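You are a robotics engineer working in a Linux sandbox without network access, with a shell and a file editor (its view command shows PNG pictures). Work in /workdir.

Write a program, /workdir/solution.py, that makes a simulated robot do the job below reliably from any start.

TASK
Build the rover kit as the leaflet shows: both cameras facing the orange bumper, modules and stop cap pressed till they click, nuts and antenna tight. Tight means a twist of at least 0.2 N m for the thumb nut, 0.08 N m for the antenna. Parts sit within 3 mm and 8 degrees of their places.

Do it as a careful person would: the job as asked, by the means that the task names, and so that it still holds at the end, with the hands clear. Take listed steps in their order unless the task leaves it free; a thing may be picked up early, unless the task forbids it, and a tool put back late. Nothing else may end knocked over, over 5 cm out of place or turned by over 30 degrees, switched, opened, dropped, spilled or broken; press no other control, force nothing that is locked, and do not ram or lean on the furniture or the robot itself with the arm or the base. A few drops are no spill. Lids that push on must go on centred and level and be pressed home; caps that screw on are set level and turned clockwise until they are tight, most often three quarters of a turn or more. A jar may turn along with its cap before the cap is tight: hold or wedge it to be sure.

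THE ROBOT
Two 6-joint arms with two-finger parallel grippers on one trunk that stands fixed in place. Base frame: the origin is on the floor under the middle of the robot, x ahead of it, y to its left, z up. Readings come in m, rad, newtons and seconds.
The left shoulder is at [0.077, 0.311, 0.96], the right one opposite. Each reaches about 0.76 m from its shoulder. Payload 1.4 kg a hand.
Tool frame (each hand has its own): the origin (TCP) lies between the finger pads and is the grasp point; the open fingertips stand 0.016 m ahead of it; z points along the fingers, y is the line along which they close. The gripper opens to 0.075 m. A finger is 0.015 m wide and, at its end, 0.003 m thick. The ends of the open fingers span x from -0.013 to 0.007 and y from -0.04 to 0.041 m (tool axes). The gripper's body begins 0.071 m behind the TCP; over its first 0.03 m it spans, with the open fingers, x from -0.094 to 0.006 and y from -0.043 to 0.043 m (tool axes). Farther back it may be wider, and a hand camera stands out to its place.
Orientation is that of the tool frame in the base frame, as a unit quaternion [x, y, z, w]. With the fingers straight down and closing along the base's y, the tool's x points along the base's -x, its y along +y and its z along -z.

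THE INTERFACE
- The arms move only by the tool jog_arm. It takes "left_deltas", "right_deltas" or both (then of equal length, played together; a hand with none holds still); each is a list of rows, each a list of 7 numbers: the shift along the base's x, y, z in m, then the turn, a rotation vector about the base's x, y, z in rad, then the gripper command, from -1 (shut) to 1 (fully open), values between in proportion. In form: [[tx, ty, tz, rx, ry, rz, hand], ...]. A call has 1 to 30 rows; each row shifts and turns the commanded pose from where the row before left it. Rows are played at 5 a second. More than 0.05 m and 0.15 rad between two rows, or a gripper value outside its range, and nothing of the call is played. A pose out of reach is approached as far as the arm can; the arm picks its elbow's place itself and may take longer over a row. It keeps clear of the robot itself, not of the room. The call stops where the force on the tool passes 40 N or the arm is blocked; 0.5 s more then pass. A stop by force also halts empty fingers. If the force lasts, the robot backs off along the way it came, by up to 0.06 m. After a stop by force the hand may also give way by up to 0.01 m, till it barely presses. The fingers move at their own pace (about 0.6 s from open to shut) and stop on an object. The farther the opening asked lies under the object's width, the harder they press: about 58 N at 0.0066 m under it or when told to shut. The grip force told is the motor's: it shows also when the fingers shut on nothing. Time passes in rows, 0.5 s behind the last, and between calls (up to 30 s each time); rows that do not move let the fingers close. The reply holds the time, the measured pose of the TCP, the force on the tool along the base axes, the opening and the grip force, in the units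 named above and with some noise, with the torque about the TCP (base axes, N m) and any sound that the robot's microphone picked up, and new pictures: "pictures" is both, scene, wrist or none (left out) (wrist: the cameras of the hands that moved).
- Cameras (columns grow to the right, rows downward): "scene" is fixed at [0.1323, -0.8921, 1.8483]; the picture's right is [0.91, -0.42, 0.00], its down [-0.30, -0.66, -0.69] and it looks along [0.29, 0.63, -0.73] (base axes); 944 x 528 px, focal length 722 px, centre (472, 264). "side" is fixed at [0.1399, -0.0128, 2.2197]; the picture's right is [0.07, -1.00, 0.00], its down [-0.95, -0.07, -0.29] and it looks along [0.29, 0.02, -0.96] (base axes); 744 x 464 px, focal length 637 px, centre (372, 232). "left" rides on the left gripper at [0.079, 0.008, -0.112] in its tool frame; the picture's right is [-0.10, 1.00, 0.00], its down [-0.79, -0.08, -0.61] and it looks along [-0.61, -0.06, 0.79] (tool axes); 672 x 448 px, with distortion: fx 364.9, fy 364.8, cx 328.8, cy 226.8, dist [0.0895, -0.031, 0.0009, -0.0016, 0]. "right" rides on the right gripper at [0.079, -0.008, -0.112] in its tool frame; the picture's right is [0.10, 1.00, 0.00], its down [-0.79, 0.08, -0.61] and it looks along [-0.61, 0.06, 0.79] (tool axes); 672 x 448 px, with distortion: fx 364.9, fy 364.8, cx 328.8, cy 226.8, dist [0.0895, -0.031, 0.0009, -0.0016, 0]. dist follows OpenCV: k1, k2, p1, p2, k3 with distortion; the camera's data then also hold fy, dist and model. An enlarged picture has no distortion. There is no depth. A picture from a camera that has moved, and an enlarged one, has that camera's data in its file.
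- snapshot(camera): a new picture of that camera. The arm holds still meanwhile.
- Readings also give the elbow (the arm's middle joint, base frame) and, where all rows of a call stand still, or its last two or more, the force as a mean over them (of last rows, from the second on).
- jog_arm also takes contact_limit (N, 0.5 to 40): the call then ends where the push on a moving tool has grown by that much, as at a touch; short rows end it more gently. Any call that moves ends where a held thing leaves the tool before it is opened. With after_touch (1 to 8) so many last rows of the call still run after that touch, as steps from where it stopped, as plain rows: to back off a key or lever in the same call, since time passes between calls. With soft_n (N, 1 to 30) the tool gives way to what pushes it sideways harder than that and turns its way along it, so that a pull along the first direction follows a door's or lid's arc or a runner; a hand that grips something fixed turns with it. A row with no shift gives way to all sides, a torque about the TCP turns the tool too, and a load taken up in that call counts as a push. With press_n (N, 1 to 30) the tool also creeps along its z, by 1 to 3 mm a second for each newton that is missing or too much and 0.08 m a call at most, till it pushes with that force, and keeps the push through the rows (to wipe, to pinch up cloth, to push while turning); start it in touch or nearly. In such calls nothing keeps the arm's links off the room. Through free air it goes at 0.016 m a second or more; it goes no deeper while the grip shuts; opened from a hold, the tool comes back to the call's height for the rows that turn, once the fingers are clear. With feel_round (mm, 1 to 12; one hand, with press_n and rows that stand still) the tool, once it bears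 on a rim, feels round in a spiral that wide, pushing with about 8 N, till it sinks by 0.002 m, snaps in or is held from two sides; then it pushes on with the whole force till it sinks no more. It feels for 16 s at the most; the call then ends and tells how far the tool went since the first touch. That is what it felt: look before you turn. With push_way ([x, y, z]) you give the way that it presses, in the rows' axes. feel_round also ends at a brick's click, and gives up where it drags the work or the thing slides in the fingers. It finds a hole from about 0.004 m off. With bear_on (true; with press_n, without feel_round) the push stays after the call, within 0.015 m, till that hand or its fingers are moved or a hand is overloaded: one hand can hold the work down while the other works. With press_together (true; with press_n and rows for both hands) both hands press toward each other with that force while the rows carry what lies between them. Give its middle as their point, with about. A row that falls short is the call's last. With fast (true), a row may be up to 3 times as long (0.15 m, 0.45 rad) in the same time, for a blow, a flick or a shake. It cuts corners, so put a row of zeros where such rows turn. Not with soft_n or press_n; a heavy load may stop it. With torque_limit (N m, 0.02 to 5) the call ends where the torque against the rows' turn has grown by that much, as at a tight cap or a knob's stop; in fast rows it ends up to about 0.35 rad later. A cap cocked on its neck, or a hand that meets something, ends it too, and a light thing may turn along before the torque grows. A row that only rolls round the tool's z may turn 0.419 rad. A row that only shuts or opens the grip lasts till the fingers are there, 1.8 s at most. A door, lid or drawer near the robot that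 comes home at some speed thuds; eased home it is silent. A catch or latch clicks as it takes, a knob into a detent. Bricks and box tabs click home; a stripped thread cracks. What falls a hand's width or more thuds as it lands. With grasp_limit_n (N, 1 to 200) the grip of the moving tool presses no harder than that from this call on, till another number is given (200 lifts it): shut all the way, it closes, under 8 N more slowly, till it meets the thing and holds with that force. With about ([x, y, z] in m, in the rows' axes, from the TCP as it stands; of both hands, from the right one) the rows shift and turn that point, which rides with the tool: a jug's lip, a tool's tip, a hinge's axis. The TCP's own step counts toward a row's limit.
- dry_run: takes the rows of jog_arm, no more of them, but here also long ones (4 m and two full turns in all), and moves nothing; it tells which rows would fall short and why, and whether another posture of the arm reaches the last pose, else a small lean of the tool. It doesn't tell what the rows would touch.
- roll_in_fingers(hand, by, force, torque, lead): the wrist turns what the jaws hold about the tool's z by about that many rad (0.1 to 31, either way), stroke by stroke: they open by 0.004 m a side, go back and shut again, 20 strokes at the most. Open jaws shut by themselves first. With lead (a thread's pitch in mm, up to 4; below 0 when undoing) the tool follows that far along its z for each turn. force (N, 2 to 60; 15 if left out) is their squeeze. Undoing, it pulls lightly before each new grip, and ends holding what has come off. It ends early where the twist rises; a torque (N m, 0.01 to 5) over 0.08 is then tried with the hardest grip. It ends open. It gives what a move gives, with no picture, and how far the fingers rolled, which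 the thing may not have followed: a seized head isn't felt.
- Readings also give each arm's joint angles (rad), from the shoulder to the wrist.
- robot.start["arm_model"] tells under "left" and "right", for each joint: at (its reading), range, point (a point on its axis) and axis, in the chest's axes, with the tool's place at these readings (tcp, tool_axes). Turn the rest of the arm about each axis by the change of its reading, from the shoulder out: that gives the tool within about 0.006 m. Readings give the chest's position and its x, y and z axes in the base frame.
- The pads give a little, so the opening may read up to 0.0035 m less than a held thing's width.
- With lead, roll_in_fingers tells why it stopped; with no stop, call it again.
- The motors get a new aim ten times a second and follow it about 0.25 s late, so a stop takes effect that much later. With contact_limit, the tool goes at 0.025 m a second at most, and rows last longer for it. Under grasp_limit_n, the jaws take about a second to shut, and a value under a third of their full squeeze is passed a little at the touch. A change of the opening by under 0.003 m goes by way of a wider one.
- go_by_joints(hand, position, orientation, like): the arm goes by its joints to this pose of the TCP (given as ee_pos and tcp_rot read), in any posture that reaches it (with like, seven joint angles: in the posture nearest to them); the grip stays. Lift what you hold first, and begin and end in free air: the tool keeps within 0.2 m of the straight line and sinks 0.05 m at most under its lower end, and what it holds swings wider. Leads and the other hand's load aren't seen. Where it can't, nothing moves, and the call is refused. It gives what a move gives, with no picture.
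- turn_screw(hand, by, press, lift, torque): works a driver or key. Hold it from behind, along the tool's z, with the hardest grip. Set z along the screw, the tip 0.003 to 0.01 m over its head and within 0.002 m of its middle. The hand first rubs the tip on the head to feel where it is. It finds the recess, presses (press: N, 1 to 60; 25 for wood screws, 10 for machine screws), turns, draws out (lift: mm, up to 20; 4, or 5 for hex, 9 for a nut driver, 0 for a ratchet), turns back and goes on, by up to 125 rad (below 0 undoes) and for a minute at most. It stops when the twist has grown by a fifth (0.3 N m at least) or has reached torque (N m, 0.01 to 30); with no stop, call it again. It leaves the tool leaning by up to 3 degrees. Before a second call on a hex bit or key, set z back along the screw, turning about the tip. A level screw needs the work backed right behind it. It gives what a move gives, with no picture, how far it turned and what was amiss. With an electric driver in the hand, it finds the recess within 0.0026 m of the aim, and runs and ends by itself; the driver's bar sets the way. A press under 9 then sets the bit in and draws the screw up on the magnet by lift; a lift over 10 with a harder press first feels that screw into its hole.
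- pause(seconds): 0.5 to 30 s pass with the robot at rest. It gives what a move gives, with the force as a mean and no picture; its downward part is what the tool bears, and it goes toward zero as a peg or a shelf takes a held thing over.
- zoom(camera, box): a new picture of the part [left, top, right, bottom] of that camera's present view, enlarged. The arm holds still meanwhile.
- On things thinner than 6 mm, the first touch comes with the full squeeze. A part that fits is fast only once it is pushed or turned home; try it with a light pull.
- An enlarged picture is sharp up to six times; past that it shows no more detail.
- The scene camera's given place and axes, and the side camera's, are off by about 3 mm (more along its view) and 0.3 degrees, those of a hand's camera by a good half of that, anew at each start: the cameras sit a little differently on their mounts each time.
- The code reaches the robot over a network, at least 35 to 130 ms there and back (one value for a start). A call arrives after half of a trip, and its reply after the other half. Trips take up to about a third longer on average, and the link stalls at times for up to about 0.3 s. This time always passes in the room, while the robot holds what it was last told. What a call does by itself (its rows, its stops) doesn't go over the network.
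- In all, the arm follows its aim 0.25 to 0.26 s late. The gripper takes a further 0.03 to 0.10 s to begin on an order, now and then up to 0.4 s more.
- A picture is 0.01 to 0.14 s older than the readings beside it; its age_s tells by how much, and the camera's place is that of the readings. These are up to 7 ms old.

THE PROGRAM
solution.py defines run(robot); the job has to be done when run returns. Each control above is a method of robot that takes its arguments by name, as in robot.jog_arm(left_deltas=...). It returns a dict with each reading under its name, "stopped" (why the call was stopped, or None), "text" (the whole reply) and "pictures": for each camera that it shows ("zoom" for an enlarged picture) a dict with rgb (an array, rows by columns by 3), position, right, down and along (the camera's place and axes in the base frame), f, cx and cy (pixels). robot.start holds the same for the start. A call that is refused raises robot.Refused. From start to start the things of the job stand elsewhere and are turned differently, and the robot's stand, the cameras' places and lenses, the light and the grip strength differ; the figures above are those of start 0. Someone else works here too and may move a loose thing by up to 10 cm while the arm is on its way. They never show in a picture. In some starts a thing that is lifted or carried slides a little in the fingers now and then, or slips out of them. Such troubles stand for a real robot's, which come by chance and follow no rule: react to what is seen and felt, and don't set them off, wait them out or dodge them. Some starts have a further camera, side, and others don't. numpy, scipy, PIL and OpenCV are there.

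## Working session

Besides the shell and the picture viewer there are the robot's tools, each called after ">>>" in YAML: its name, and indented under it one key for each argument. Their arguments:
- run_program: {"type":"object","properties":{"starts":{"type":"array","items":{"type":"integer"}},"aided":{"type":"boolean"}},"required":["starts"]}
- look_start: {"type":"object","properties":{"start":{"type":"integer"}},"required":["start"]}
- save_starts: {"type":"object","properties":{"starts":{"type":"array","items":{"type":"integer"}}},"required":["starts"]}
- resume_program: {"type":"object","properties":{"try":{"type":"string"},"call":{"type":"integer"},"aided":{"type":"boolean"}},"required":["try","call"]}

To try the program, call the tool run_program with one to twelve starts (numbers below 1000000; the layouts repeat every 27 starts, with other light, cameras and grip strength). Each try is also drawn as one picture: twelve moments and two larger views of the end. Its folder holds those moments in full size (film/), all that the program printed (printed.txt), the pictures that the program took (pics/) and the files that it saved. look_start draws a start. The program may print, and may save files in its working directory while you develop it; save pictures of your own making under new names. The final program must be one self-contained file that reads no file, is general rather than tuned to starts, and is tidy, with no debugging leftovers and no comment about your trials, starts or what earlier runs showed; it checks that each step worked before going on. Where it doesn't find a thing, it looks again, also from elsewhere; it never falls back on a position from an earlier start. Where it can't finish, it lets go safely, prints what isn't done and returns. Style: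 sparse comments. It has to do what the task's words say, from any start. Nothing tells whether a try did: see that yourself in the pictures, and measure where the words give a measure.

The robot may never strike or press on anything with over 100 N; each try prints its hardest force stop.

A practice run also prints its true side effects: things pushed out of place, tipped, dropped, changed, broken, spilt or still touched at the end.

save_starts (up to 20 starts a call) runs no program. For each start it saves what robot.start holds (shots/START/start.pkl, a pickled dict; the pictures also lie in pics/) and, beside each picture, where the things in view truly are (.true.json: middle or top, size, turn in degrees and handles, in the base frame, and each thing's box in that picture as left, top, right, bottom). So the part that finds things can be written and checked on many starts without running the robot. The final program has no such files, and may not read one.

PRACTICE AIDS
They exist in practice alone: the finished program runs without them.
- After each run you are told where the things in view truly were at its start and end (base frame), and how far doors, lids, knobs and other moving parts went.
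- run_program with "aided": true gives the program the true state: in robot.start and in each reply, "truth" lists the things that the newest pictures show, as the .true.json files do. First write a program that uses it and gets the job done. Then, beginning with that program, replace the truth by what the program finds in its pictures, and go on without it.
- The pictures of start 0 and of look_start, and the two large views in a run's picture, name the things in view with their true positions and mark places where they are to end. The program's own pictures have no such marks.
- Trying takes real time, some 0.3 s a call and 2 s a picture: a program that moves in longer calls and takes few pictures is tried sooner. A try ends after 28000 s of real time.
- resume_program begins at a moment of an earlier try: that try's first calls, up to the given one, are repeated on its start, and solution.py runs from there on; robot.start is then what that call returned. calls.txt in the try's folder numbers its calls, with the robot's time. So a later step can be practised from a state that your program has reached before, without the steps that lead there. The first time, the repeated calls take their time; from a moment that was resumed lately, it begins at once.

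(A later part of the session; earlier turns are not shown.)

>>> run_program:
  starts: [0,1,2,3,4,5,6,7,8,9,10,11]

```text
start 0: the program ran to its end; ended at 167 s after 122 calls; force stops 0; side effects: none; picture: runs/033_start0/film.png
truly, at the start (base frame, m): rover base middle [0.635, 0.035, 0.82], turned -88.0 degrees; short spacer middle [0.468, 0.217, 0.766], turned -91.0 degrees; long spacer middle [0.466, 0.083, 0.773], turned -91.0 degrees; short spacer middle [0.467, 0.173, 0.766], turned -91.0 degrees; long spacer middle [0.465, 0.038, 0.773], turned -91.0 degrees; short spacer middle [0.466, 0.128, 0.766], turned -91.0 degrees; long spacer middle [0.464, -0.007, 0.773], turned -91.0 degrees; plywood deck middle [0.694, 0.268, 0.764], turned -87.0 degrees; top deck middle [0.677, -0.204, 0.767], turned -89.0 degrees; rover battery middle [0.482, 0.305, 0.753], turned -94.0 degrees; rover computer middle [0.611, 0.434, 0.753], turned -78.0 degrees; camera mast middle [0.462, -0.105, 0.799], turned -91.0 degrees; motor driver middle [0.517, 0.421, 0.752], turned -72.0 degrees; stereo camera middle [0.451, -0.23, 0.753], turned -113.0 degrees; thumb nut middle [0.466, -0.328, 0.748], turned 163.0 degrees; thumb nut middle [0.514, -0.376, 0.748], turned -170.0 degrees
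truly, at the end (base frame, m): rover base middle [0.635, 0.035, 0.82], turned -88.0 degrees; short spacer middle [0.468, 0.217, 0.766], turned -91.0 degrees; long spacer middle [0.466, 0.083, 0.773], turned -91.0 degrees; short spacer middle [0.467, 0.173, 0.766], turned -91.0 degrees; long spacer middle [0.465, 0.038, 0.773], turned -91.0 degrees; short spacer middle [0.466, 0.128, 0.766], turned -91.0 degrees; long spacer middle [0.464, -0.007, 0.773], turned -91.0 degrees; plywood deck middle [0.694, 0.268, 0.764], turned -87.0 degrees; top deck middle [0.677, -0.204, 0.767], turned -89.0 degrees; rover battery middle [0.482, 0.305, 0.753], turned -94.0 degrees; rover computer middle [0.611, 0.434, 0.753], turned -78.0 degrees; camera mast middle [0.462, -0.105, 0.799], turned -91.0 degrees; motor driver middle [0.464, 0.397, 0.756], turned -28.0 degrees; stereo camera middle [0.487, -0.417, 0.753], turned 141.0 degrees; thumb nut middle [0.466, -0.328, 0.748], turned 163.0 degrees; thumb nut middle [0.514, -0.376, 0.748], turned -170.0 degrees
 -0.1 0.3 0.0 w 73.0 e -22
99/142     l move n 6 err 0.7 0.4 -0.4 -0.0 -0.0 0.0 w 73.0 e -25
99/142 > RECOVER
101/148 > REVIEW
107/149   confirm driver scene True at 467 403 740 yaw -25 | v106:0.35/92 v106:0.27/88 v106:0.33/76 v106:0.59/76 v107:0.25/88 v107:0.48/76 v107:0.25/87 v107:0.40/84
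108/149   spotfit v[108] x4 all 0.77 drive 0.59/76 0.59 | moved -0.0 0.1 -0.0 0.0 0.1 0.1
108/149     paint spot v108 0.86
108/149   spot driver None True
116/160   inspect v112 [4 l180 h-26] 0.51+0.0+0.0 [3 l90 h-27] 0.50+0.0+0.0 [2 l90 h-25] 0.44+1.0-1.0 [0 l0 h-25] 0.35+1.0+1.0 [1 l0 h-25] 0.34+1.0+1.0
116/160   inspect v116 [0 l0 h-27] 0.43+1.0+1.0 [4 l179 h-26] 0.44+0.0+0.0 [2 l90 h-23] 0.39+1.0+0.0 [3 l90 h-28] 0.37+0.0+0.0 [1 l0 h-25] 0.35+1.0-1.0
116/160 > INSPECT driver False at 467 403 753 head -25 lean 0
116/160 FAILED the driver is not where it was
116/160 ELBOW -25 l move/rise
The rover is built.
118/166 ==== checkpoint end
122/167 wall {'jog_arm': 157, 'pause': 26, 'zoom': 86} cpu 29

start 1: the program ran to its end; ended at 166 s after 119 calls; force stops 0; side effects: none; picture: runs/033_start1/film.png
truly, at the start (base frame, m): rover base middle [0.623, 0.044, 0.82], turned -94.0 degrees; short spacer middle [0.473, 0.202, 0.766], turned -92.0 degrees; long spacer middle [0.469, 0.067, 0.773], turned -92.0 degrees; short spacer middle [0.472, 0.157, 0.766], turned -92.0 degrees; long spacer middle [0.467, 0.022, 0.773], turned -92.0 degrees; short spacer middle [0.47, 0.112, 0.766], turned -92.0 degrees; long spacer middle [0.466, -0.023, 0.773], turned -92.0 degrees; plywood deck middle [0.668, 0.268, 0.764], turned -90.0 degrees; top deck middle [0.665, -0.2, 0.767], turned -87.0 degrees; rover battery middle [0.5, 0.32, 0.753], turned -89.0 degrees; rover computer middle [0.654, 0.417, 0.753], turned -97.0 degrees; camera mast middle [0.463, -0.121, 0.799], turned -92.0 degrees; motor driver middle [0.559, 0.427, 0.752], turned -57.0 degrees; stereo camera middle [0.442, -0.217, 0.753], turned -96.0 degrees; thumb nut middle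 [0.48, -0.311, 0.748], turned -157.0 degrees; thumb nut middle [0.512, -0.365, 0.748], turned 166.0 degrees
truly, at the end (base frame, m): rover base middle [0.623, 0.044, 0.82], turned -94.0 degrees; short spacer middle [0.473, 0.202, 0.766], turned -92.0 degrees; long spacer middle [0.469, 0.067, 0.773], turned -92.0 degrees; short spacer middle [0.472, 0.157, 0.766], turned -92.0 degrees; long spacer middle [0.467, 0.022, 0.773], turned -92.0 degrees; short spacer middle [0.47, 0.112, 0.766], turned -92.0 degrees; long spacer middle [0.466, -0.023, 0.773], turned -92.0 degrees; plywood deck middle [0.668, 0.268, 0.764], turned -90.0 degrees; top deck middle [0.665, -0.2, 0.767], turned -87.0 degrees; rover battery middle [0.462, 0.415, 0.759], turned -90.0 degrees; rover computer middle [0.654, 0.417, 0.753], turned -97.0 degrees; camera mast middle [0.463, -0.121, 0.799], turned -92.0 degrees; motor driver middle [0.559, 0.427, 0.752], turned -57.0 degrees; stereo camera middle [0.534, -0.283, 0.753], turned 164.0 degrees; thumb nut middle [0.48, -0.311, 0.748], turned -157.0 degrees; thumb nut middle [0.512, -0.365, 0.748], turned 166.0 degrees
 0.4 -0.8 0.1 0.0 0.0 w 69.6 e -32
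96/137     l move n 5 err 0.8 -0.2 -0.2 0.1 0.2 -0.0 w 69.6 e 53
97/138     l grip w 75.1 0.1
98/139     l move n 1 err 0.5 0.2 2.3 0.0 -0.5 0.1 w 75.1 e 53
99/140     l move n 6 err 0.9 0.1 2.4 0.0 -0.4 -0.0 w 75.1 e 53
99/140 > RECOVER
101/148 > REVIEW
106/149   spotfit v[106] x4 all 0.49 rack 0.41/13 batte 0.36/118 0.36 | moved 0.0 0.0 0.0 0.0 0.0 0.0
106/149   spot battery None False
109/156   spotfit v[109] x4 all 0.54 rack 0.46/22 batte 0.60/128 0.60 | moved 5.5 5.0 -0.1 -0.0 0.0 -2.9
109/156     paint spot v109 0.90
109/156   spot battery left True
113/159   inspect v113 [3 l90 h-88] 0.02+0.0+0.0 [4 l180 h-94] 0.00+0.0+0.0 [2 l90 h-87] 0.02+0.0-1.0 [1 l0 h-90] 0.01-1.0-1.0 [0 l0 h-90] 0.01-1.0-1.0
113/159 > INSPECT battery False at 476 324 753 head -90 lean 0
113/159 FAILED the battery is not where it was
113/159 ELBOW -32 l move/pick
The rover is built.
115/165 ==== checkpoint end
119/166 wall {'jog_arm': 158, 'pause': 26, 'zoom': 91} cpu 28

start 2: the program ran to its end; ended at 207 s after 157 calls; force stops 0; side effects: none; picture: runs/033_start2/film.png
truly, at the start (base frame, m): rover base middle [0.663, 0.039, 0.82], turned -79.0 degrees; short spacer middle [0.452, 0.189, 0.766], turned -83.0 degrees; long spacer middle [0.468, 0.055, 0.773], turned -83.0 degrees; short spacer middle [0.458, 0.144, 0.766], turned -83.0 degrees; long spacer middle [0.473, 0.01, 0.773], turned -83.0 degrees; short spacer middle [0.463, 0.099, 0.766], turned -83.0 degrees; long spacer middle [0.478, -0.035, 0.773], turned -83.0 degrees; plywood deck middle [0.69, 0.27, 0.764], turned -89.0 degrees; top deck middle [0.668, -0.188, 0.767], turned -90.0 degrees; rover battery middle [0.529, 0.343, 0.753], turned -96.0 degrees; rover computer middle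 [0.677, 0.437, 0.753], turned -85.0 degrees; camera mast middle [0.489, -0.132, 0.799], turned -83.0 degrees; motor driver middle [0.45, 0.29, 0.752], turned -52.0 degrees; stereo camera middle [0.47, -0.253, 0.753], turned -85.0 degrees; thumb nut middle [0.494, -0.381, 0.748], turned -162.0 degrees; thumb nut middle [0.443, -0.328, 0.748], turned -175.0 degrees
truly, at the end (base frame, m): rover base middle [0.663, 0.039, 0.82], turned -79.0 degrees; short spacer middle [0.452, 0.189, 0.766], turned -83.0 degrees; long spacer middle [0.468, 0.055, 0.773], turned -83.0 degrees; short spacer middle [0.458, 0.144, 0.766], turned -83.0 degrees; long spacer middle [0.473, 0.01, 0.773], turned -83.0 degrees; short spacer middle [0.463, 0.099, 0.766], turned -83.0 degrees; long spacer middle [0.478, -0.035, 0.773], turned -83.0 degrees; plywood deck middle [0.69, 0.27, 0.764], turned -89.0 degrees; top deck middle [0.668, -0.188, 0.767], turned -90.0 degrees; rover battery middle [0.47, 0.391, 0.753], turned -85.0 degrees; rover computer middle [0.677, 0.437, 0.753], turned -85.0 degrees; camera mast middle [0.489, -0.132, 0.799], turned -83.0 degrees; motor driver middle [0.45, 0.29, 0.752], turned -52.0 degrees; stereo camera middle [0.571, -0.415, 0.753], turned -20.0 degrees; thumb nut middle [0.494, -0.381, 0.748], turned -162.0 degrees; thumb nut middle [0.443, -0.328, 0.748], turned -175.0 degrees
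1 0.6
135/180     l move n 2 err -1.5 0.0 -0.0 0.1 0.3 -0.2 w 75.0 e -25
136/181     l move n 3 err -0.7 -0.4 -0.9 -0.2 0.3 0.1 w 75.0 e -25
137/182     l grip w 69.7 49.7
138/184     l move n 4 err 0.4 0.3 0.0 0.1 -0.3 0.2 w 69.7 e -25
140/189     l move n 5 err -0.5 1.0 -0.2 -0.2 0.5 -0.0 w 69.7 e 56
141/190     l grip w 74.9 0.1
142/191     l move n 1 err 1.2 -0.4 1.8 0.1 -0.4 -0.0 w 74.9 e 56
143/193     l move n 6 err 1.2 -0.4 1.8 0.0 -0.3 -0.2 w 74.9 e 56
151/200   inspect v147 [1 l0 h-85] 0.76+0.0+1.0 [0 l1 h-85] 0.75+0.0+1.0 [4 l180 h-85] 0.75+0.0+0.0 [3 l90 h-86] 0.41+0.0+0.0 [2 l90 h-84] 0.43+0.0-1.0
151/200   inspect v151 [0 l1 h-84] 0.78+0.0+1.0 [1 l0 h-85] 0.77+0.0+1.0 [4 l180 h-87] 0.72+0.0+0.0 [3 l90 h-87] 0.38+0.0+0.0 [2 l89 h-87] 0.38+0.0-0.2
151/200 > INSPECT battery True at 470 394 753 head -84 lean 1
151/200 > RIGHTED battery
151/200 ELBOW -25 l move/pick
The rover is built.
153/206 ==== checkpoint end
157/207 wall {'jog_arm': 192, 'pause': 35, 'zoom': 116} cpu 35

start 3: the program ran to its end; ended at 236 s after 163 calls; force stops 0; side effects: none; picture: runs/033_start3/film.png
truly, at the start (base frame, m): rover base middle [0.625, 0.051, 0.82], turned -93.0 degrees; short spacer middle [0.467, 0.232, 0.766], turned -89.0 degrees; long spacer middle [0.47, 0.097, 0.773], turned -89.0 degrees; short spacer middle [0.468, 0.187, 0.766], turned -89.0 degrees; long spacer middle [0.471, 0.052, 0.773], turned -89.0 degrees; short spacer middle [0.469, 0.142, 0.766], turned -89.0 degrees; long spacer middle [0.472, 0.007, 0.773], turned -89.0 degrees; plywood deck middle [0.653, 0.268, 0.764], turned -89.0 degrees; top deck middle [0.665, -0.175, 0.767], turned -87.0 degrees; rover battery middle [0.457, 0.317, 0.753], turned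 -103.0 degrees; rover computer middle [0.63, 0.423, 0.753], turned -74.0 degrees; camera mast middle [0.475, -0.091, 0.799], turned -89.0 degrees; motor driver middle [0.489, 0.416, 0.752], turned -75.0 degrees; stereo camera middle [0.442, -0.197, 0.753], turned -85.0 degrees; thumb nut middle [0.45, -0.287, 0.748], turned 143.0 degrees; thumb nut middle [0.538, -0.323, 0.748], turned -168.0 degrees
truly, at the end (base frame, m): rover base middle [0.625, 0.051, 0.82], turned -93.0 degrees; short spacer middle [0.467, 0.232, 0.766], turned -89.0 degrees; long spacer middle [0.47, 0.097, 0.773], turned -89.0 degrees; short spacer middle [0.468, 0.187, 0.766], turned -89.0 degrees; long spacer middle [0.471, 0.052, 0.773], turned -89.0 degrees; short spacer middle [0.469, 0.142, 0.766], turned -89.0 degrees; long spacer middle [0.472, 0.007, 0.773], turned -89.0 degrees; plywood deck middle [0.653, 0.268, 0.764], turned -89.0 degrees; top deck middle [0.665, -0.175, 0.767], turned -87.0 degrees; rover battery middle [0.475, 0.324, 0.753], turned -83.0 degrees; rover computer middle [0.63, 0.423, 0.753], turned -74.0 degrees; camera mast middle [0.475, -0.091, 0.799], turned -89.0 degrees; motor driver middle [0.489, 0.416, 0.752], turned -75.0 degrees; stereo camera middle [0.566, -0.403, 0.753], turned 159.0 degrees; thumb nut middle [0.45, -0.287, 0.748], turned 143.0 degrees; thumb nut middle [0.538, -0.323, 0.748], turned -168.0 degrees
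-0.2
141/207     l move n 2 err 0.0 0.4 -0.4 0.4 0.0 -0.1 w 74.8 e -24
142/208     l move n 3 err -0.8 -0.1 -0.7 0.2 0.3 -0.0 w 74.8 e -23
143/209     l grip w 69.2 60.1
144/211     l move n 4 err 0.2 -0.1 -0.6 -0.2 0.2 -0.1 w 69.2 e -25
146/216     l move n 5 err 0.5 -0.4 0.0 -0.2 0.0 0.0 w 69.2 e 57
147/217     l grip w 75.0 0.1
148/218     l move n 1 err 0.7 -0.5 1.1 -0.0 -0.4 -0.0 w 75.0 e 57
149/220     l move n 6 err 0.9 -0.8 1.3 0.0 -0.1 -0.1 w 75.0 e 58
157/228   inspect v153 [1 l0 h-83] 0.73+1.0+1.0 [0 l1 h-83] 0.68+1.0+1.0 [4 l180 h-83] 0.73+0.0+0.0 [3 l90 h-82] 0.29+0.0+0.0 [2 l90 h-82] 0.28+0.0-0.4
157/228   inspect v157 [1 l0 h-82] 0.75+1.0+1.0 [0 l1 h-83] 0.73+1.0+1.0 [4 l180 h-82] 0.75+0.0+0.0 [3 l91 h-82] 0.33+0.0+0.0 [2 l89 h-82] 0.33+0.0-0.9
157/228 > INSPECT battery True at 476 325 752 head -82 lean 0
157/228 > RIGHTED battery
157/228 ELBOW -25 l move/pick
The rover is built.
159/235 ==== checkpoint end
163/236 wall {'jog_arm': 210, 'pause': 36, 'zoom': 127} cpu 48

start 4: the program ran to its end; ended at 186 s after 125 calls; force stops 0; side effects: none; picture: runs/033_start4/film.png
truly, at the start (base frame, m): rover base middle [0.638, 0.04, 0.82], turned -91.0 degrees; short spacer middle [0.463, 0.202, 0.766], turned -88.0 degrees; long spacer middle [0.468, 0.067, 0.773], turned -88.0 degrees; short spacer middle [0.465, 0.157, 0.766], turned -88.0 degrees; long spacer middle [0.47, 0.022, 0.773], turned -88.0 degrees; short spacer middle [0.467, 0.112, 0.766], turned -88.0 degrees; long spacer middle [0.472, -0.023, 0.773], turned -88.0 degrees; plywood deck middle [0.633, 0.265, 0.764], turned -90.0 degrees; top deck middle [0.674, -0.203, 0.767], turned -85.0 degrees; rover battery middle [0.473, 0.29, 0.753], turned -102.0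 degrees; rover computer middle [0.706, 0.431, 0.753], turned -103.0 degrees; camera mast middle [0.476, -0.121, 0.799], turned -88.0 degrees; motor driver middle [0.464, 0.419, 0.752], turned -86.0 degrees; stereo camera middle [0.442, -0.261, 0.753], turned -79.0 degrees; thumb nut middle [0.446, -0.357, 0.748], turned -164.0 degrees; thumb nut middle [0.515, -0.353, 0.748], turned 159.0 degrees
truly, at the end (base frame, m): rover base middle [0.638, 0.04, 0.82], turned -91.0 degrees; short spacer middle [0.463, 0.202, 0.766], turned -88.0 degrees; long spacer middle [0.468, 0.067, 0.773], turned -88.0 degrees; short spacer middle [0.465, 0.157, 0.766], turned -88.0 degrees; long spacer middle [0.47, 0.022, 0.773], turned -88.0 degrees; short spacer middle [0.467, 0.112, 0.766], turned -88.0 degrees; long spacer middle [0.472, -0.023, 0.773], turned -88.0 degrees; plywood deck middle [0.633, 0.265, 0.764], turned -90.0 degrees; top deck middle [0.674, -0.203, 0.767], turned -85.0 degrees; rover battery middle [0.473, 0.29, 0.753], turned -102.0 degrees; rover computer middle [0.706, 0.431, 0.753], turned -103.0 degrees; camera mast middle [0.476, -0.121, 0.799], turned -88.0 degrees; motor driver middle [0.464, 0.419, 0.752], turned -86.0 degrees; stereo camera middle [0.497, -0.192, 0.753], turned 19.0 degrees; thumb nut middle [0.443, -0.306, 0.748], turned -13.0 degrees; thumb nut middle [0.515, -0.353, 0.748], turned 159.0 degrees
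[7 l90 h151] 0.82+0.0+0.0 [8 l90 h150] 0.82+0.0+0.0 [6 l90 h150] 0.81+0.0+0.0 [0 l90 h-30] 0.81+0.0+0.0 [12 l90 h-31] 0.66+0.0+0.0
110/163 > INSPECT nut True at 454 -289 753 head -30 lean 90
110/163 > TOPPLE nut 1
110/163 > TUMBLE 0.73 right w 25 pick z [0.25, 0.43, -0.87] put z [-0.28, -0.01, -0.96] y [-0.04, 1.0, -0.0] at [ 438.6 -284.1  765.1] lean 90 -> 136 0.3s
113/171   track v[113] x1 all 0.73 top d 0.34/17 nut 0.76/73 | moved -0.2 -1.0 -0.0 -0.1 0.0 0.1
114/172     r move n 3 err -0.2 -0.4 0.2 -0.1 -0.0 0.3 w 38.7 e 22
115/174     r move n 3 err 0.1 -0.2 0.3 0.1 0.1 -0.1 w 38.7 e 23
116/174     r grip w 23.3 52.7
117/176     r move n 4 err -0.1 0.0 0.7 0.0 0.2 0.0 w 23.3 e 21
118/178    >> jog_arm [] stopped in row 8 (right hand): the held thing left the tool; the commanded pose is now the measured one
119/179 FAILED the nut slipped out
119/179 ELBOW -26 r move/tumble
The rover is built.
121/185 ==== checkpoint end
125/186 wall {'jog_arm': 179, 'pause': 28, 'zoom': 91} cpu 32

start 5: the program ran to its end; ended at 142 s after 107 calls; force stops 0; side effects: none; picture: runs/033_start5/film.png
truly, at the start (base frame, m): rover base middle [0.652, 0.033, 0.82], turned -84.0 degrees; short spacer middle [0.454, 0.219, 0.766], turned -85.0 degrees; long spacer middle [0.467, 0.084, 0.773], turned -85.0 degrees; short spacer middle [0.458, 0.174, 0.766], turned -85.0 degrees; long spacer middle [0.471, 0.04, 0.773], turned -85.0 degrees; short spacer middle [0.462, 0.129, 0.766], turned -85.0 degrees; long spacer middle [0.475, -0.005, 0.773], turned -85.0 degrees; plywood deck middle [0.666, 0.253, 0.764], turned -87.0 degrees; top deck middle [0.669, -0.191, 0.767], turned -95.0 degrees; rover battery middle [0.525, 0.328, 0.753], turned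 -82.0 degrees; rover computer middle [0.736, 0.42, 0.753], turned -112.0 degrees; camera mast middle [0.484, -0.103, 0.799], turned -85.0 degrees; motor driver middle [0.521, 0.434, 0.752], turned -79.0 degrees; stereo camera middle [0.443, -0.212, 0.753], turned -101.0 degrees; thumb nut middle [0.478, -0.358, 0.748], turned 164.0 degrees; thumb nut middle [0.53, -0.32, 0.748], turned 173.0 degrees
truly, at the end (base frame, m): rover base middle [0.652, 0.033, 0.82], turned -84.0 degrees; short spacer middle [0.454, 0.219, 0.766], turned -85.0 degrees; long spacer middle [0.467, 0.084, 0.773], turned -85.0 degrees; short spacer middle [0.458, 0.174, 0.766], turned -85.0 degrees; long spacer middle [0.471, 0.04, 0.773], turned -85.0 degrees; short spacer middle [0.462, 0.129, 0.766], turned -85.0 degrees; long spacer middle [0.475, -0.005, 0.773], turned -85.0 degrees; plywood deck middle [0.666, 0.253, 0.764], turned -87.0 degrees; top deck middle [0.669, -0.191, 0.767], turned -95.0 degrees; rover battery middle [0.524, 0.345, 0.753], turned -83.0 degrees; rover computer middle [0.736, 0.42, 0.753], turned -112.0 degrees; camera mast middle [0.484, -0.103, 0.799], turned -85.0 degrees; motor driver middle [0.521, 0.434, 0.752], turned -79.0 degrees; stereo camera middle [0.476, -0.289, 0.753], turned -158.0 degrees; thumb nut middle [0.478, -0.358, 0.748], turned 164.0 degrees; thumb nut middle [0.53, -0.32, 0.748], turned 173.0 degrees
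19 ==== checkpoint 2 battery
89/119 > TOPPLE battery 1
89/119 > TUMBLE 0.84 left w 68 pick z [0.0, 0.0, -1.0] put z [0.87, 0.01, -0.5] y [-0.02, 1.0, 0.0] at [472.2 306.5 771.1] lean 0 -> 60 0.5s
92/127   track v[92] x1 all 0.78 batte 0.78/120 | moved -0.5 0.3 -0.0 -0.0 0.0 0.3
93/128     l move n 3 err 0.8 -1.3 3.2 0.1 -0.2 -0.2 w 74.9 e -38
94/129     l move n 1 err 1.0 -1.2 3.5 -0.0 -0.1 -0.1 w 74.8 e -38
95/130     l move n 1 err 0.8 -1.0 3.1 0.0 -0.1 -0.1 w 74.8 e -38
96/131     l move n 4 err 1.1 -0.8 16.8 -0.0 -0.1 -0.0 w 74.8 e -38
97/132     l move n 1 err 0.9 -0.5 16.4 0.1 -0.4 -0.0 w 74.8 e -37
98/133     l move n 1 err 0.9 -0.6 16.4 0.1 -0.4 -0.0 w 74.8 e -37
99/134     l grip w 0.2 34.8
100/135     l grip w 74.8 0.1
101/136     l move n 2 err -2.5 2.9 -9.2 -0.2 0.5 0.5 w 74.9 e -38
101/136 FAILED the battery was missed by the fingers
101/136 ELBOW -38 l move/pick
The rover is built.
103/141 ==== checkpoint end
107/142 wall {'jog_arm': 128, 'pause': 20, 'zoom': 81} cpu 25

start 6: the program ran to its end; ended at 137 s after 110 calls; force stops 0; side effects: none; picture: runs/033_start6/film.png
truly, at the start (base frame, m): rover base middle [0.644, 0.036, 0.82], turned -87.0 degrees; short spacer middle [0.458, 0.18, 0.766], turned -88.0 degrees; long spacer middle [0.464, 0.045, 0.773], turned -88.0 degrees; short spacer middle [0.46, 0.135, 0.766], turned -88.0 degrees; long spacer middle [0.466, 0.0, 0.773], turned -88.0 degrees; short spacer middle [0.462, 0.09, 0.766], turned -88.0 degrees; long spacer middle [0.468, -0.045, 0.773], turned -88.0 degrees; plywood deck middle [0.668, 0.268, 0.764], turned -90.0 degrees; top deck middle [0.677, -0.186, 0.767], turned -87.0 degrees; rover battery middle [0.53, 0.332, 0.753], turned -104.0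 degrees; rover computer middle [0.69, 0.423, 0.753], turned -117.0 degrees; camera mast middle [0.472, -0.142, 0.799], turned -88.0 degrees; motor driver middle [0.554, 0.431, 0.752], turned -86.0 degrees; stereo camera middle [0.447, -0.234, 0.753], turned -90.0 degrees; thumb nut middle [0.469, -0.389, 0.748], turned -171.0 degrees; thumb nut middle [0.518, -0.339, 0.748], turned -178.0 degrees
truly, at the end (base frame, m): rover base middle [0.644, 0.036, 0.82], turned -87.0 degrees; short spacer middle [0.458, 0.18, 0.766], turned -88.0 degrees; long spacer middle [0.464, 0.045, 0.773], turned -88.0 degrees; short spacer middle [0.46, 0.135, 0.766], turned -88.0 degrees; long spacer middle [0.466, 0.0, 0.773], turned -88.0 degrees; short spacer middle [0.462, 0.09, 0.766], turned -88.0 degrees; long spacer middle [0.468, -0.045, 0.773], turned -88.0 degrees; plywood deck middle [0.668, 0.268, 0.764], turned -90.0 degrees; top deck middle [0.677, -0.186, 0.767], turned -87.0 degrees; rover battery middle [0.53, 0.332, 0.753], turned -104.0 degrees; rover computer middle [0.69, 0.423, 0.753], turned -117.0 degrees; camera mast middle [0.472, -0.142, 0.799], turned -88.0 degrees; motor driver middle [0.473, 0.318, 0.756], turned -38.0 degrees; stereo camera middle [0.591, -0.399, 0.752], turned 169.0 degrees; thumb nut middle [0.469, -0.389, 0.748], turned -171.0 degrees; thumb nut middle [0.518, -0.339, 0.748], turned -178.0 degrees
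 740 yaw 170 | v86:0.52/114 v86:0.30/197 v87:0.18/221
88/113   spotfit v[88] x4 all 0.54 drive 0.27/94 0.27 | moved 0.0 0.0 0.0 0.0 0.0 0.0
88/113   spot driver None False
91/122   spotfit v[91] x4 all 0.49 drive 0.45/95 0.45 | moved 8.2 7.2 0.2 -0.0 0.0 0.6
91/122   spot driver left False
91/122 > FIND
95/122   confirm driver scene False at 462 311 740 yaw -38 | v93:0.26/94 v93:0.23/81 v93:0.17/94 v93:0.14/106 v94:0.19/94 v95:0.32/72
100/126   confirm driver left True at 362 371 740 yaw -90 | v99:0.36/94 v99:0.28/91 v99:0.30/81 v99:0.24/94 v100:0.67/50 v100:0.30/69 v100:0.40/79 v100:0.65/42
104/130   inspect v104 [4 l180 h-90] 0.23+0.0+0.0 [2 l90 h-90] 0.08+0.0+1.0 [3 l90 h-90] 0.09+0.0+0.0 [1 l0 h-89] 0.10-1.0-0.7 [0 l0 h-89] 0.10-1.0-0.7
104/130 > INSPECT driver False at 362 371 753 head -90 lean 0
104/130 FAILED the driver is not where it was
104/130 ELBOW -24 l move/rise
The rover is built.
106/135 ==== checkpoint end
110/136 wall {'jog_arm': 126, 'pause': 23, 'zoom': 93} cpu 23

start 7: the program ran to its end; ended at 222 s after 158 calls; force stops 0; side effects: none; picture: runs/033_start7/film.png
truly, at the start (base frame, m): rover base middle [0.628, 0.05, 0.82], turned -88.0 degrees; short spacer middle [0.459, 0.208, 0.766], turned -89.0 degrees; long spacer middle [0.462, 0.074, 0.773], turned -89.0 degrees; short spacer middle [0.46, 0.163, 0.766], turned -89.0 degrees; long spacer middle [0.463, 0.029, 0.773], turned -89.0 degrees; short spacer middle [0.461, 0.119, 0.766], turned -89.0 degrees; long spacer middle [0.463, -0.016, 0.773], turned -89.0 degrees; plywood deck middle [0.668, 0.268, 0.764], turned -94.0 degrees; top deck middle [0.669, -0.18, 0.767], turned -100.0 degrees; rover battery middle [0.5, 0.301, 0.753], turned -74.0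 degrees; rover computer middle [0.662, 0.432, 0.753], turned -111.0 degrees; camera mast middle [0.465, -0.114, 0.799], turned -89.0 degrees; motor driver middle [0.555, 0.434, 0.752], turned -63.0 degrees; stereo camera middle [0.473, -0.207, 0.753], turned -105.0 degrees; thumb nut middle [0.432, -0.307, 0.748], turned 179.0 degrees; thumb nut middle [0.665, -0.329, 0.748], turned 160.0 degrees
truly, at the end (base frame, m): rover base middle [0.628, 0.05, 0.82], turned -88.0 degrees; short spacer middle [0.459, 0.208, 0.766], turned -89.0 degrees; long spacer middle [0.462, 0.074, 0.773], turned -89.0 degrees; short spacer middle [0.46, 0.163, 0.766], turned -89.0 degrees; long spacer middle [0.463, 0.029, 0.773], turned -89.0 degrees; short spacer middle [0.461, 0.119, 0.766], turned -89.0 degrees; long spacer middle [0.463, -0.016, 0.773], turned -89.0 degrees; plywood deck middle [0.668, 0.268, 0.764], turned -94.0 degrees; top deck middle [0.669, -0.18, 0.767], turned -100.0 degrees; rover battery middle [0.5, 0.301, 0.753], turned -74.0 degrees; rover computer middle [0.662, 0.432, 0.753], turned -111.0 degrees; camera mast middle [0.465, -0.114, 0.799], turned -89.0 degrees; motor driver middle [0.555, 0.434, 0.752], turned -63.0 degrees; stereo camera middle [0.503, -0.278, 0.753], turned 164.0 degrees; thumb nut middle [0.451, 0.283, 0.748], turned -69.0 degrees; thumb nut middle [0.665, -0.329, 0.748], turned 160.0 degrees
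 z [0.79, -0.03, -0.62] y [0.04, 1.0, -0.0] at [442.1 285.9 759.7] lean 90 -> 30 0.1s
139/198   track v[139] x1 all 0.70 nut 0.78/63 | moved -0.0 -0.8 -0.0 0.0 0.1 -0.1
140/199     l move n 2 err 0.0 -0.3 0.3 -0.0 0.2 0.0 w 39.1 e -19
141/200     l move n 3 err -0.6 0.1 0.2 0.1 0.3 -0.0 w 39.1 e -18
142/201     l grip w 23.3 50.3
143/202     l move n 4 err 0.0 -0.1 -0.2 0.0 -0.2 -0.3 w 23.3 e -19
145/207     l move n 5 err -0.3 0.6 -0.2 0.1 -0.0 0.1 w 23.3 e 57
146/208     l grip w 49.2 0.1
147/209     l move n 1 err 1.1 -0.1 2.2 0.1 -0.3 -0.1 w 49.2 e 57
148/210     l move n 6 err 0.8 0.4 0.7 -0.1 -0.1 0.1 w 49.2 e 56
152/213   inspect v152 [13 l0 h88] 0.79+0.0+0.0 [0 l0 h88] 0.79+0.0+0.0 [4 l90 h-173] 0.56+0.0+0.0 [11 l90 h26] 0.54+0.0+0.0 [5 l90 h-162] 0.53+0.0+0.0
152/213 > INSPECT nut True at 446 286 748 head 88 lean 0
152/213 > RIGHTED nut
152/213 ELBOW -49 l move/pick
The rover is built.
154/220 ==== checkpoint end
158/222 wall {'jog_arm': 210, 'pause': 33, 'zoom': 108} cpu 40

start 8: the program ran to its end; ended at 192 s after 140 calls; force stops 0; side effects: none; picture: runs/033_start8/film.png
truly, at the start (base frame, m): rover base middle [0.637, 0.044, 0.82], turned -96.0 degrees; short spacer middle [0.48, 0.236, 0.766], turned -89.0 degrees; long spacer middle [0.481, 0.101, 0.773], turned -89.0 degrees; short spacer middle [0.481, 0.191, 0.766], turned -89.0 degrees; long spacer middle [0.482, 0.056, 0.773], turned -89.0 degrees; short spacer middle [0.481, 0.146, 0.766], turned -89.0 degrees; long spacer middle [0.482, 0.011, 0.773], turned -89.0 degrees; plywood deck middle [0.7, 0.274, 0.764], turned -90.0 degrees; top deck middle [0.687, -0.208, 0.767], turned -90.0 degrees; rover battery middle [0.499, 0.324, 0.753], turned -88.0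 degrees; rover computer middle [0.626, 0.429, 0.753], turned -98.0 degrees; camera mast middle [0.483, -0.087, 0.799], turned -89.0 degrees; motor driver middle [0.533, 0.416, 0.752], turned -119.0 degrees; stereo camera middle [0.472, -0.177, 0.753], turned -76.0 degrees; thumb nut middle [0.504, -0.403, 0.748], turned 175.0 degrees; thumb nut middle [0.443, -0.26, 0.748], turned 178.0 degrees
truly, at the end (base frame, m): rover base middle [0.637, 0.044, 0.82], turned -96.0 degrees; short spacer middle [0.48, 0.236, 0.766], turned -89.0 degrees; long spacer middle [0.481, 0.101, 0.773], turned -89.0 degrees; short spacer middle [0.481, 0.191, 0.766], turned -89.0 degrees; long spacer middle [0.482, 0.056, 0.773], turned -89.0 degrees; short spacer middle [0.481, 0.146, 0.766], turned -89.0 degrees; long spacer middle [0.482, 0.011, 0.773], turned -89.0 degrees; plywood deck middle [0.7, 0.274, 0.764], turned -90.0 degrees; top deck middle [0.687, -0.208, 0.767], turned -90.0 degrees; rover battery middle [0.499, 0.324, 0.753], turned -88.0 degrees; rover computer middle [0.626, 0.429, 0.753], turned -98.0 degrees; camera mast middle [0.483, -0.087, 0.799], turned -89.0 degrees; motor driver middle [0.533, 0.416, 0.752], turned -119.0 degrees; stereo camera middle [0.492, -0.362, 0.753], turned 174.0 degrees; thumb nut middle [0.504, -0.403, 0.748], turned 175.0 degrees; thumb nut middle [0.45, -0.283, 0.748], turned -109.0 degrees
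] lean 90 -> 30 0.1s
120/167   track v[120] x1 all 0.73 nut 0.72/63 | moved -0.7 -0.1 -0.0 -0.0 0.0 -0.3
121/168     r move n 2 err -2.6 -0.5 -1.0 -0.1 0.2 -0.1 w 38.8 e -6
122/169     r move n 1 err 0.4 -0.3 -0.4 -0.1 -0.1 0.3 w 38.8 e -6
123/170     r move n 3 err -1.0 0.1 -0.6 -0.0 0.4 -0.1 w 38.8 e -6
124/171     r grip w 23.0 52.6
125/172     r move n 4 err 1.6 0.2 0.5 0.1 0.0 -0.2 w 23.0 e -8
127/178     r move n 5 err 0.8 0.2 0.8 0.0 0.2 0.3 w 23.0 e 55
128/179     r grip w 49.4 0.0
129/180     r move n 1 err 1.0 -0.0 1.7 -0.0 -0.2 -0.0 w 49.4 e 55
130/181     r move n 6 err 1.2 0.9 0.4 0.1 -0.3 0.2 w 49.4 e 55
134/184   inspect v134 [13 l0 h93] 0.78+0.0+0.0 [0 l0 h93] 0.78+0.0+0.0 [12 l90 h57] 0.49+0.0+0.0 [1 l90 h95] 0.43+0.0+0.0 [14 l180 h93] 0.43+0.0+0.0
134/184 > INSPECT nut True at 444 -281 748 head 93 lean 0
134/184 > RIGHTED nut
134/184 ELBOW -32 r move/tumble
The rover is built.
136/191 ==== checkpoint end
140/192 wall {'jog_arm': 179, 'pause': 25, 'zoom': 106} cpu 33

start 9: the program ran to its end; ended at 235 s after 164 calls; force stops 0; side effects: none; picture: runs/033_start9/film.png
truly, at the start (base frame, m): rover base middle [0.666, 0.035, 0.82], turned -82.0 degrees; short spacer middle [0.496, 0.228, 0.766], turned -91.0 degrees; long spacer middle [0.493, 0.093, 0.773], turned -91.0 degrees; short spacer middle [0.495, 0.183, 0.766], turned -91.0 degrees; long spacer middle [0.492, 0.048, 0.773], turned -91.0 degrees; short spacer middle [0.494, 0.138, 0.766], turned -91.0 degrees; long spacer middle [0.49, 0.003, 0.773], turned -91.0 degrees; plywood deck middle [0.673, 0.265, 0.764], turned -97.0 degrees; top deck middle [0.681, -0.201, 0.767], turned -93.0 degrees; rover battery middle [0.455, 0.355, 0.753], turned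 -62.0 degrees; rover computer middle [0.69, 0.438, 0.753], turned -85.0 degrees; camera mast middle [0.488, -0.095, 0.799], turned -91.0 degrees; motor driver middle [0.531, 0.308, 0.752], turned -97.0 degrees; stereo camera middle [0.474, -0.239, 0.753], turned -82.0 degrees; thumb nut middle [0.465, -0.341, 0.748], turned 157.0 degrees; thumb nut middle [0.53, -0.377, 0.748], turned 160.0 degrees
truly, at the end (base frame, m): rover base middle [0.666, 0.035, 0.82], turned -82.0 degrees; short spacer middle [0.496, 0.228, 0.766], turned -91.0 degrees; long spacer middle [0.493, 0.093, 0.773], turned -91.0 degrees; short spacer middle [0.495, 0.183, 0.766], turned -91.0 degrees; long spacer middle [0.492, 0.048, 0.773], turned -91.0 degrees; short spacer middle [0.494, 0.138, 0.766], turned -91.0 degrees; long spacer middle [0.49, 0.003, 0.773], turned -91.0 degrees; plywood deck middle [0.673, 0.265, 0.764], turned -97.0 degrees; top deck middle [0.681, -0.201, 0.767], turned -93.0 degrees; rover battery middle [0.455, 0.355, 0.753], turned -62.0 degrees; rover computer middle [0.69, 0.438, 0.753], turned -85.0 degrees; camera mast middle [0.488, -0.095, 0.799], turned -91.0 degrees; motor driver middle [0.531, 0.308, 0.752], turned -97.0 degrees; stereo camera middle [0.507, -0.17, 0.752], turned -129.0 degrees; thumb nut middle [0.442, -0.29, 0.748], turned -26.0 degrees; thumb nut middle [0.53, -0.377, 0.748], turned 160.0 degrees
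-0.2 -0.7 0.2 0.2 -0.1 w 38.9 e 46
144/206     r move n 3 err -2.9 0.5 0.0 0.2 0.5 -0.2 w 38.9 e 47
145/207     r move n 1 err 2.7 -0.6 2.0 -0.3 -0.5 0.3 w 38.9 e 46
146/208     r move n 1 err -1.2 0.8 -0.0 0.0 -0.1 -0.1 w 38.9 e 47
147/208     r grip w 22.9 58.0
148/210     r move n 4 err 0.2 -0.3 -0.2 -0.0 0.1 -0.1 w 22.9 e 47
150/217     r move n 5 err 2.8 -0.6 2.0 -0.3 -0.7 -0.0 w 22.9 e -19
151/218     r move n 1 err -1.1 0.7 -0.2 0.2 0.4 0.1 w 22.9 e -19
152/220     r grip w 48.9 0.0
153/221     r move n 1 err -0.4 0.1 0.8 0.1 0.1 0.1 w 48.9 e -19
154/222     r move n 6 err -0.3 0.0 -1.0 -0.0 -0.1 0.0 w 48.9 e -20
158/227   inspect v158 [13 l0 h26] 0.78+0.0+0.0 [0 l0 h26] 0.78+0.0+0.0 [8 l90 h-128] 0.54+0.0+0.0 [1 l90 h14] 0.53+0.0+0.0 [2 l90 h55] 0.50+0.0+0.0
158/227 > INSPECT nut True at 443 -294 749 head 26 lean 0
158/227 > RIGHTED nut
158/227 ELBOW -21 r move/tumble
The rover is built.
160/234 ==== checkpoint end
164/235 wall {'jog_arm': 208, 'pause': 32, 'zoom': 97} cpu 41

start 10: the program ran to its end; ended at 186 s after 135 calls; force stops 0; side effects: none; picture: runs/033_start10/film.png
truly, at the start (base frame, m): rover base middle [0.683, 0.042, 0.82], turned -97.0 degrees; short spacer middle [0.458, 0.201, 0.766], turned -84.0 degrees; long spacer middle [0.472, 0.066, 0.773], turned -84.0 degrees; short spacer middle [0.463, 0.156, 0.766], turned -84.0 degrees; long spacer middle [0.477, 0.022, 0.773], turned -84.0 degrees; short spacer middle [0.468, 0.111, 0.766], turned -84.0 degrees; long spacer middle [0.482, -0.023, 0.773], turned -84.0 degrees; plywood deck middle [0.68, 0.272, 0.764], turned -97.0 degrees; top deck middle [0.692, -0.188, 0.767], turned -99.0 degrees; rover battery middle [0.485, 0.292, 0.753], turned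 -119.0 degrees; rover computer middle [0.661, 0.433, 0.753], turned -86.0 degrees; camera mast middle [0.492, -0.121, 0.799], turned -84.0 degrees; motor driver middle [0.439, 0.377, 0.752], turned -93.0 degrees; stereo camera middle [0.465, -0.253, 0.753], turned -62.0 degrees; thumb nut middle [0.443, -0.346, 0.748], turned 147.0 degrees; thumb nut middle [0.534, -0.305, 0.748], turned -159.0 degrees
truly, at the end (base frame, m): rover base middle [0.683, 0.042, 0.82], turned -97.0 degrees; short spacer middle [0.458, 0.201, 0.766], turned -84.0 degrees; long spacer middle [0.472, 0.066, 0.773], turned -84.0 degrees; short spacer middle [0.463, 0.156, 0.766], turned -84.0 degrees; long spacer middle [0.477, 0.022, 0.773], turned -84.0 degrees; short spacer middle [0.468, 0.111, 0.766], turned -84.0 degrees; long spacer middle [0.482, -0.023, 0.773], turned -84.0 degrees; plywood deck middle [0.68, 0.272, 0.764], turned -97.0 degrees; top deck middle [0.692, -0.188, 0.767], turned -99.0 degrees; rover battery middle [0.476, 0.285, 0.753], turned -118.0 degrees; rover computer middle [0.661, 0.433, 0.753], turned -86.0 degrees; camera mast middle [0.492, -0.121, 0.799], turned -84.0 degrees; motor driver middle [0.461, 0.361, 0.757], turned -124.0 degrees; stereo camera middle [0.532, 0.437, 0.753], turned -1.0 degrees; thumb nut middle [0.443, -0.346, 0.748], turned 147.0 degrees; thumb nut middle [0.534, -0.305, 0.748], turned -159.0 degrees
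3] x4 all 0.42 batte 0.02/68 drive 0.44/94 0.44 | moved 0.0 0.0 0.0 0.0 0.0 0.0
113/163   spot driver None False
116/170   spotfit v[116] x4 all 0.38 batte 0.42/74 drive 0.18/81 0.18 | moved 0.0 0.0 0.0 0.0 0.0 0.0
116/170   spot driver left False
116/170 > FIND
118/170   confirm driver scene False at 462 360 740 yaw -132 | v118:0.20/57
125/174   confirm driver left True at 353 382 740 yaw 1 | v122:0.27/94 v122:0.31/104 v122:0.29/126 v122:0.17/85 v123:0.25/94 v123:0.13/76 v123:0.11/97 v123:0.15/94 v124:0.55/55 v124:0.44/72 v124:0.44/93 v124:0.52/47 v125:0.58/54 v125:0.34/89 v125:0.40/81 v125:0.62/45
129/178   inspect v129 [3 l90 h1] 0.32+0.0+0.0 [0 l0 h4] 0.20+0.0+1.0 [1 l0 h4] 0.19+0.0+1.0 [4 l180 h1] 0.19+0.0+0.0 [2 l90 h3] 0.10+0.0+0.0
129/178 > INSPECT driver False at 353 382 753 head -179 lean 0
129/178 FAILED the driver is not where it was
129/178 ELBOW -10 l move/pick
The rover is built.
131/184 ==== checkpoint end
135/185 wall {'jog_arm': 155, 'pause': 27, 'zoom': 108} cpu 33

start 11: the program ran to its end; ended at 252 s after 166 calls; force stops 0; side effects: none; picture: runs/033_start11/film.png
truly, at the start (base frame, m): rover base middle [0.636, 0.031, 0.82], turned -93.0 degrees; short spacer middle [0.455, 0.18, 0.766], turned -86.0 degrees; long spacer middle [0.465, 0.045, 0.773], turned -86.0 degrees; short spacer middle [0.459, 0.135, 0.766], turned -86.0 degrees; long spacer middle [0.468, 0.0, 0.773], turned -86.0 degrees; short spacer middle [0.462, 0.09, 0.766], turned -86.0 degrees; long spacer middle [0.471, -0.045, 0.773], turned -86.0 degrees; plywood deck middle [0.664, 0.258, 0.764], turned -84.0 degrees; top deck middle [0.681, -0.194, 0.767], turned -87.0 degrees; rover battery middle [0.446, 0.277, 0.753], turned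 -94.0 degrees; rover computer middle [0.638, 0.431, 0.753], turned -93.0 degrees; camera mast middle [0.478, -0.142, 0.799], turned -86.0 degrees; motor driver middle [0.531, 0.437, 0.752], turned -116.0 degrees; stereo camera middle [0.535, -0.152, 0.753], turned -87.0 degrees; thumb nut middle [0.483, -0.346, 0.748], turned -173.0 degrees; thumb nut middle [0.56, -0.387, 0.748], turned 167.0 degrees
truly, at the end (base frame, m): rover base middle [0.636, 0.031, 0.82], turned -93.0 degrees; short spacer middle [0.455, 0.18, 0.766], turned -86.0 degrees; long spacer middle [0.465, 0.045, 0.773], turned -86.0 degrees; short spacer middle [0.459, 0.135, 0.766], turned -86.0 degrees; long spacer middle [0.468, 0.0, 0.773], turned -86.0 degrees; short spacer middle [0.462, 0.09, 0.766], turned -86.0 degrees; long spacer middle [0.471, -0.045, 0.773], turned -86.0 degrees; plywood deck middle [0.664, 0.258, 0.764], turned -84.0 degrees; top deck middle [0.681, -0.194, 0.767], turned -87.0 degrees; rover battery middle [0.446, 0.277, 0.753], turned -94.0 degrees; rover computer middle [0.638, 0.431, 0.753], turned -93.0 degrees; camera mast middle [0.478, -0.142, 0.799], turned -86.0 degrees; motor driver middle [0.531, 0.437, 0.752], turned -116.0 degrees; stereo camera middle [0.499, 0.335, 0.753], turned 177.0 degrees; thumb nut middle [0.483, -0.346, 0.748], turned -173.0 degrees; thumb nut middle [0.56, -0.387, 0.748], turned 167.0 degrees
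y [-0.77, 0.64, 0.0] at [ 446.8 -294.5  761.5] lean 90 -> 8 0.2s
147/225   track v[147] x1 all 0.75 base 0.64/277 nut 0.82/53 | moved -0.9 -0.9 -0.2 -0.0 0.0 0.0
148/227     r move n 3 err 0.9 0.2 0.6 -0.1 -0.1 -0.2 w 39.2 e 44
149/228     r move n 3 err 0.6 -0.2 0.1 -0.3 -0.1 0.2 w 39.2 e 44
150/229     r grip w 23.5 58.8
151/230     r move n 4 err -0.4 0.4 -0.1 0.1 0.1 0.2 w 23.5 e 44
153/236     r move n 6 err -1.0 -0.2 -0.5 0.2 0.1 -0.1 w 23.5 e -22
154/237     r grip w 49.3 0.1
155/238     r move n 1 err -1.9 -0.6 -0.5 -0.2 0.4 -0.1 w 49.3 e -22
156/240     r move n 6 err 0.2 -0.8 0.8 -0.1 0.1 -0.0 w 49.3 e -20
160/244   inspect v160 [13 l0 h-26] 0.77+0.0+0.0 [0 l0 h-26] 0.76+0.0+0.0 [5 l90 h92] 0.53+0.0+0.0 [6 l90 h128] 0.51+0.0+0.0 [12 l90 h-45] 0.51+0.0+0.0
160/244 > INSPECT nut True at 446 -295 749 head -26 lean 0
160/244 > RIGHTED nut
160/244 ELBOW -24 r move/tumble
The rover is built.
162/251 ==== checkpoint end
166/252 wall {'jog_arm': 223, 'pause': 31, 'zoom': 98} cpu 45
```

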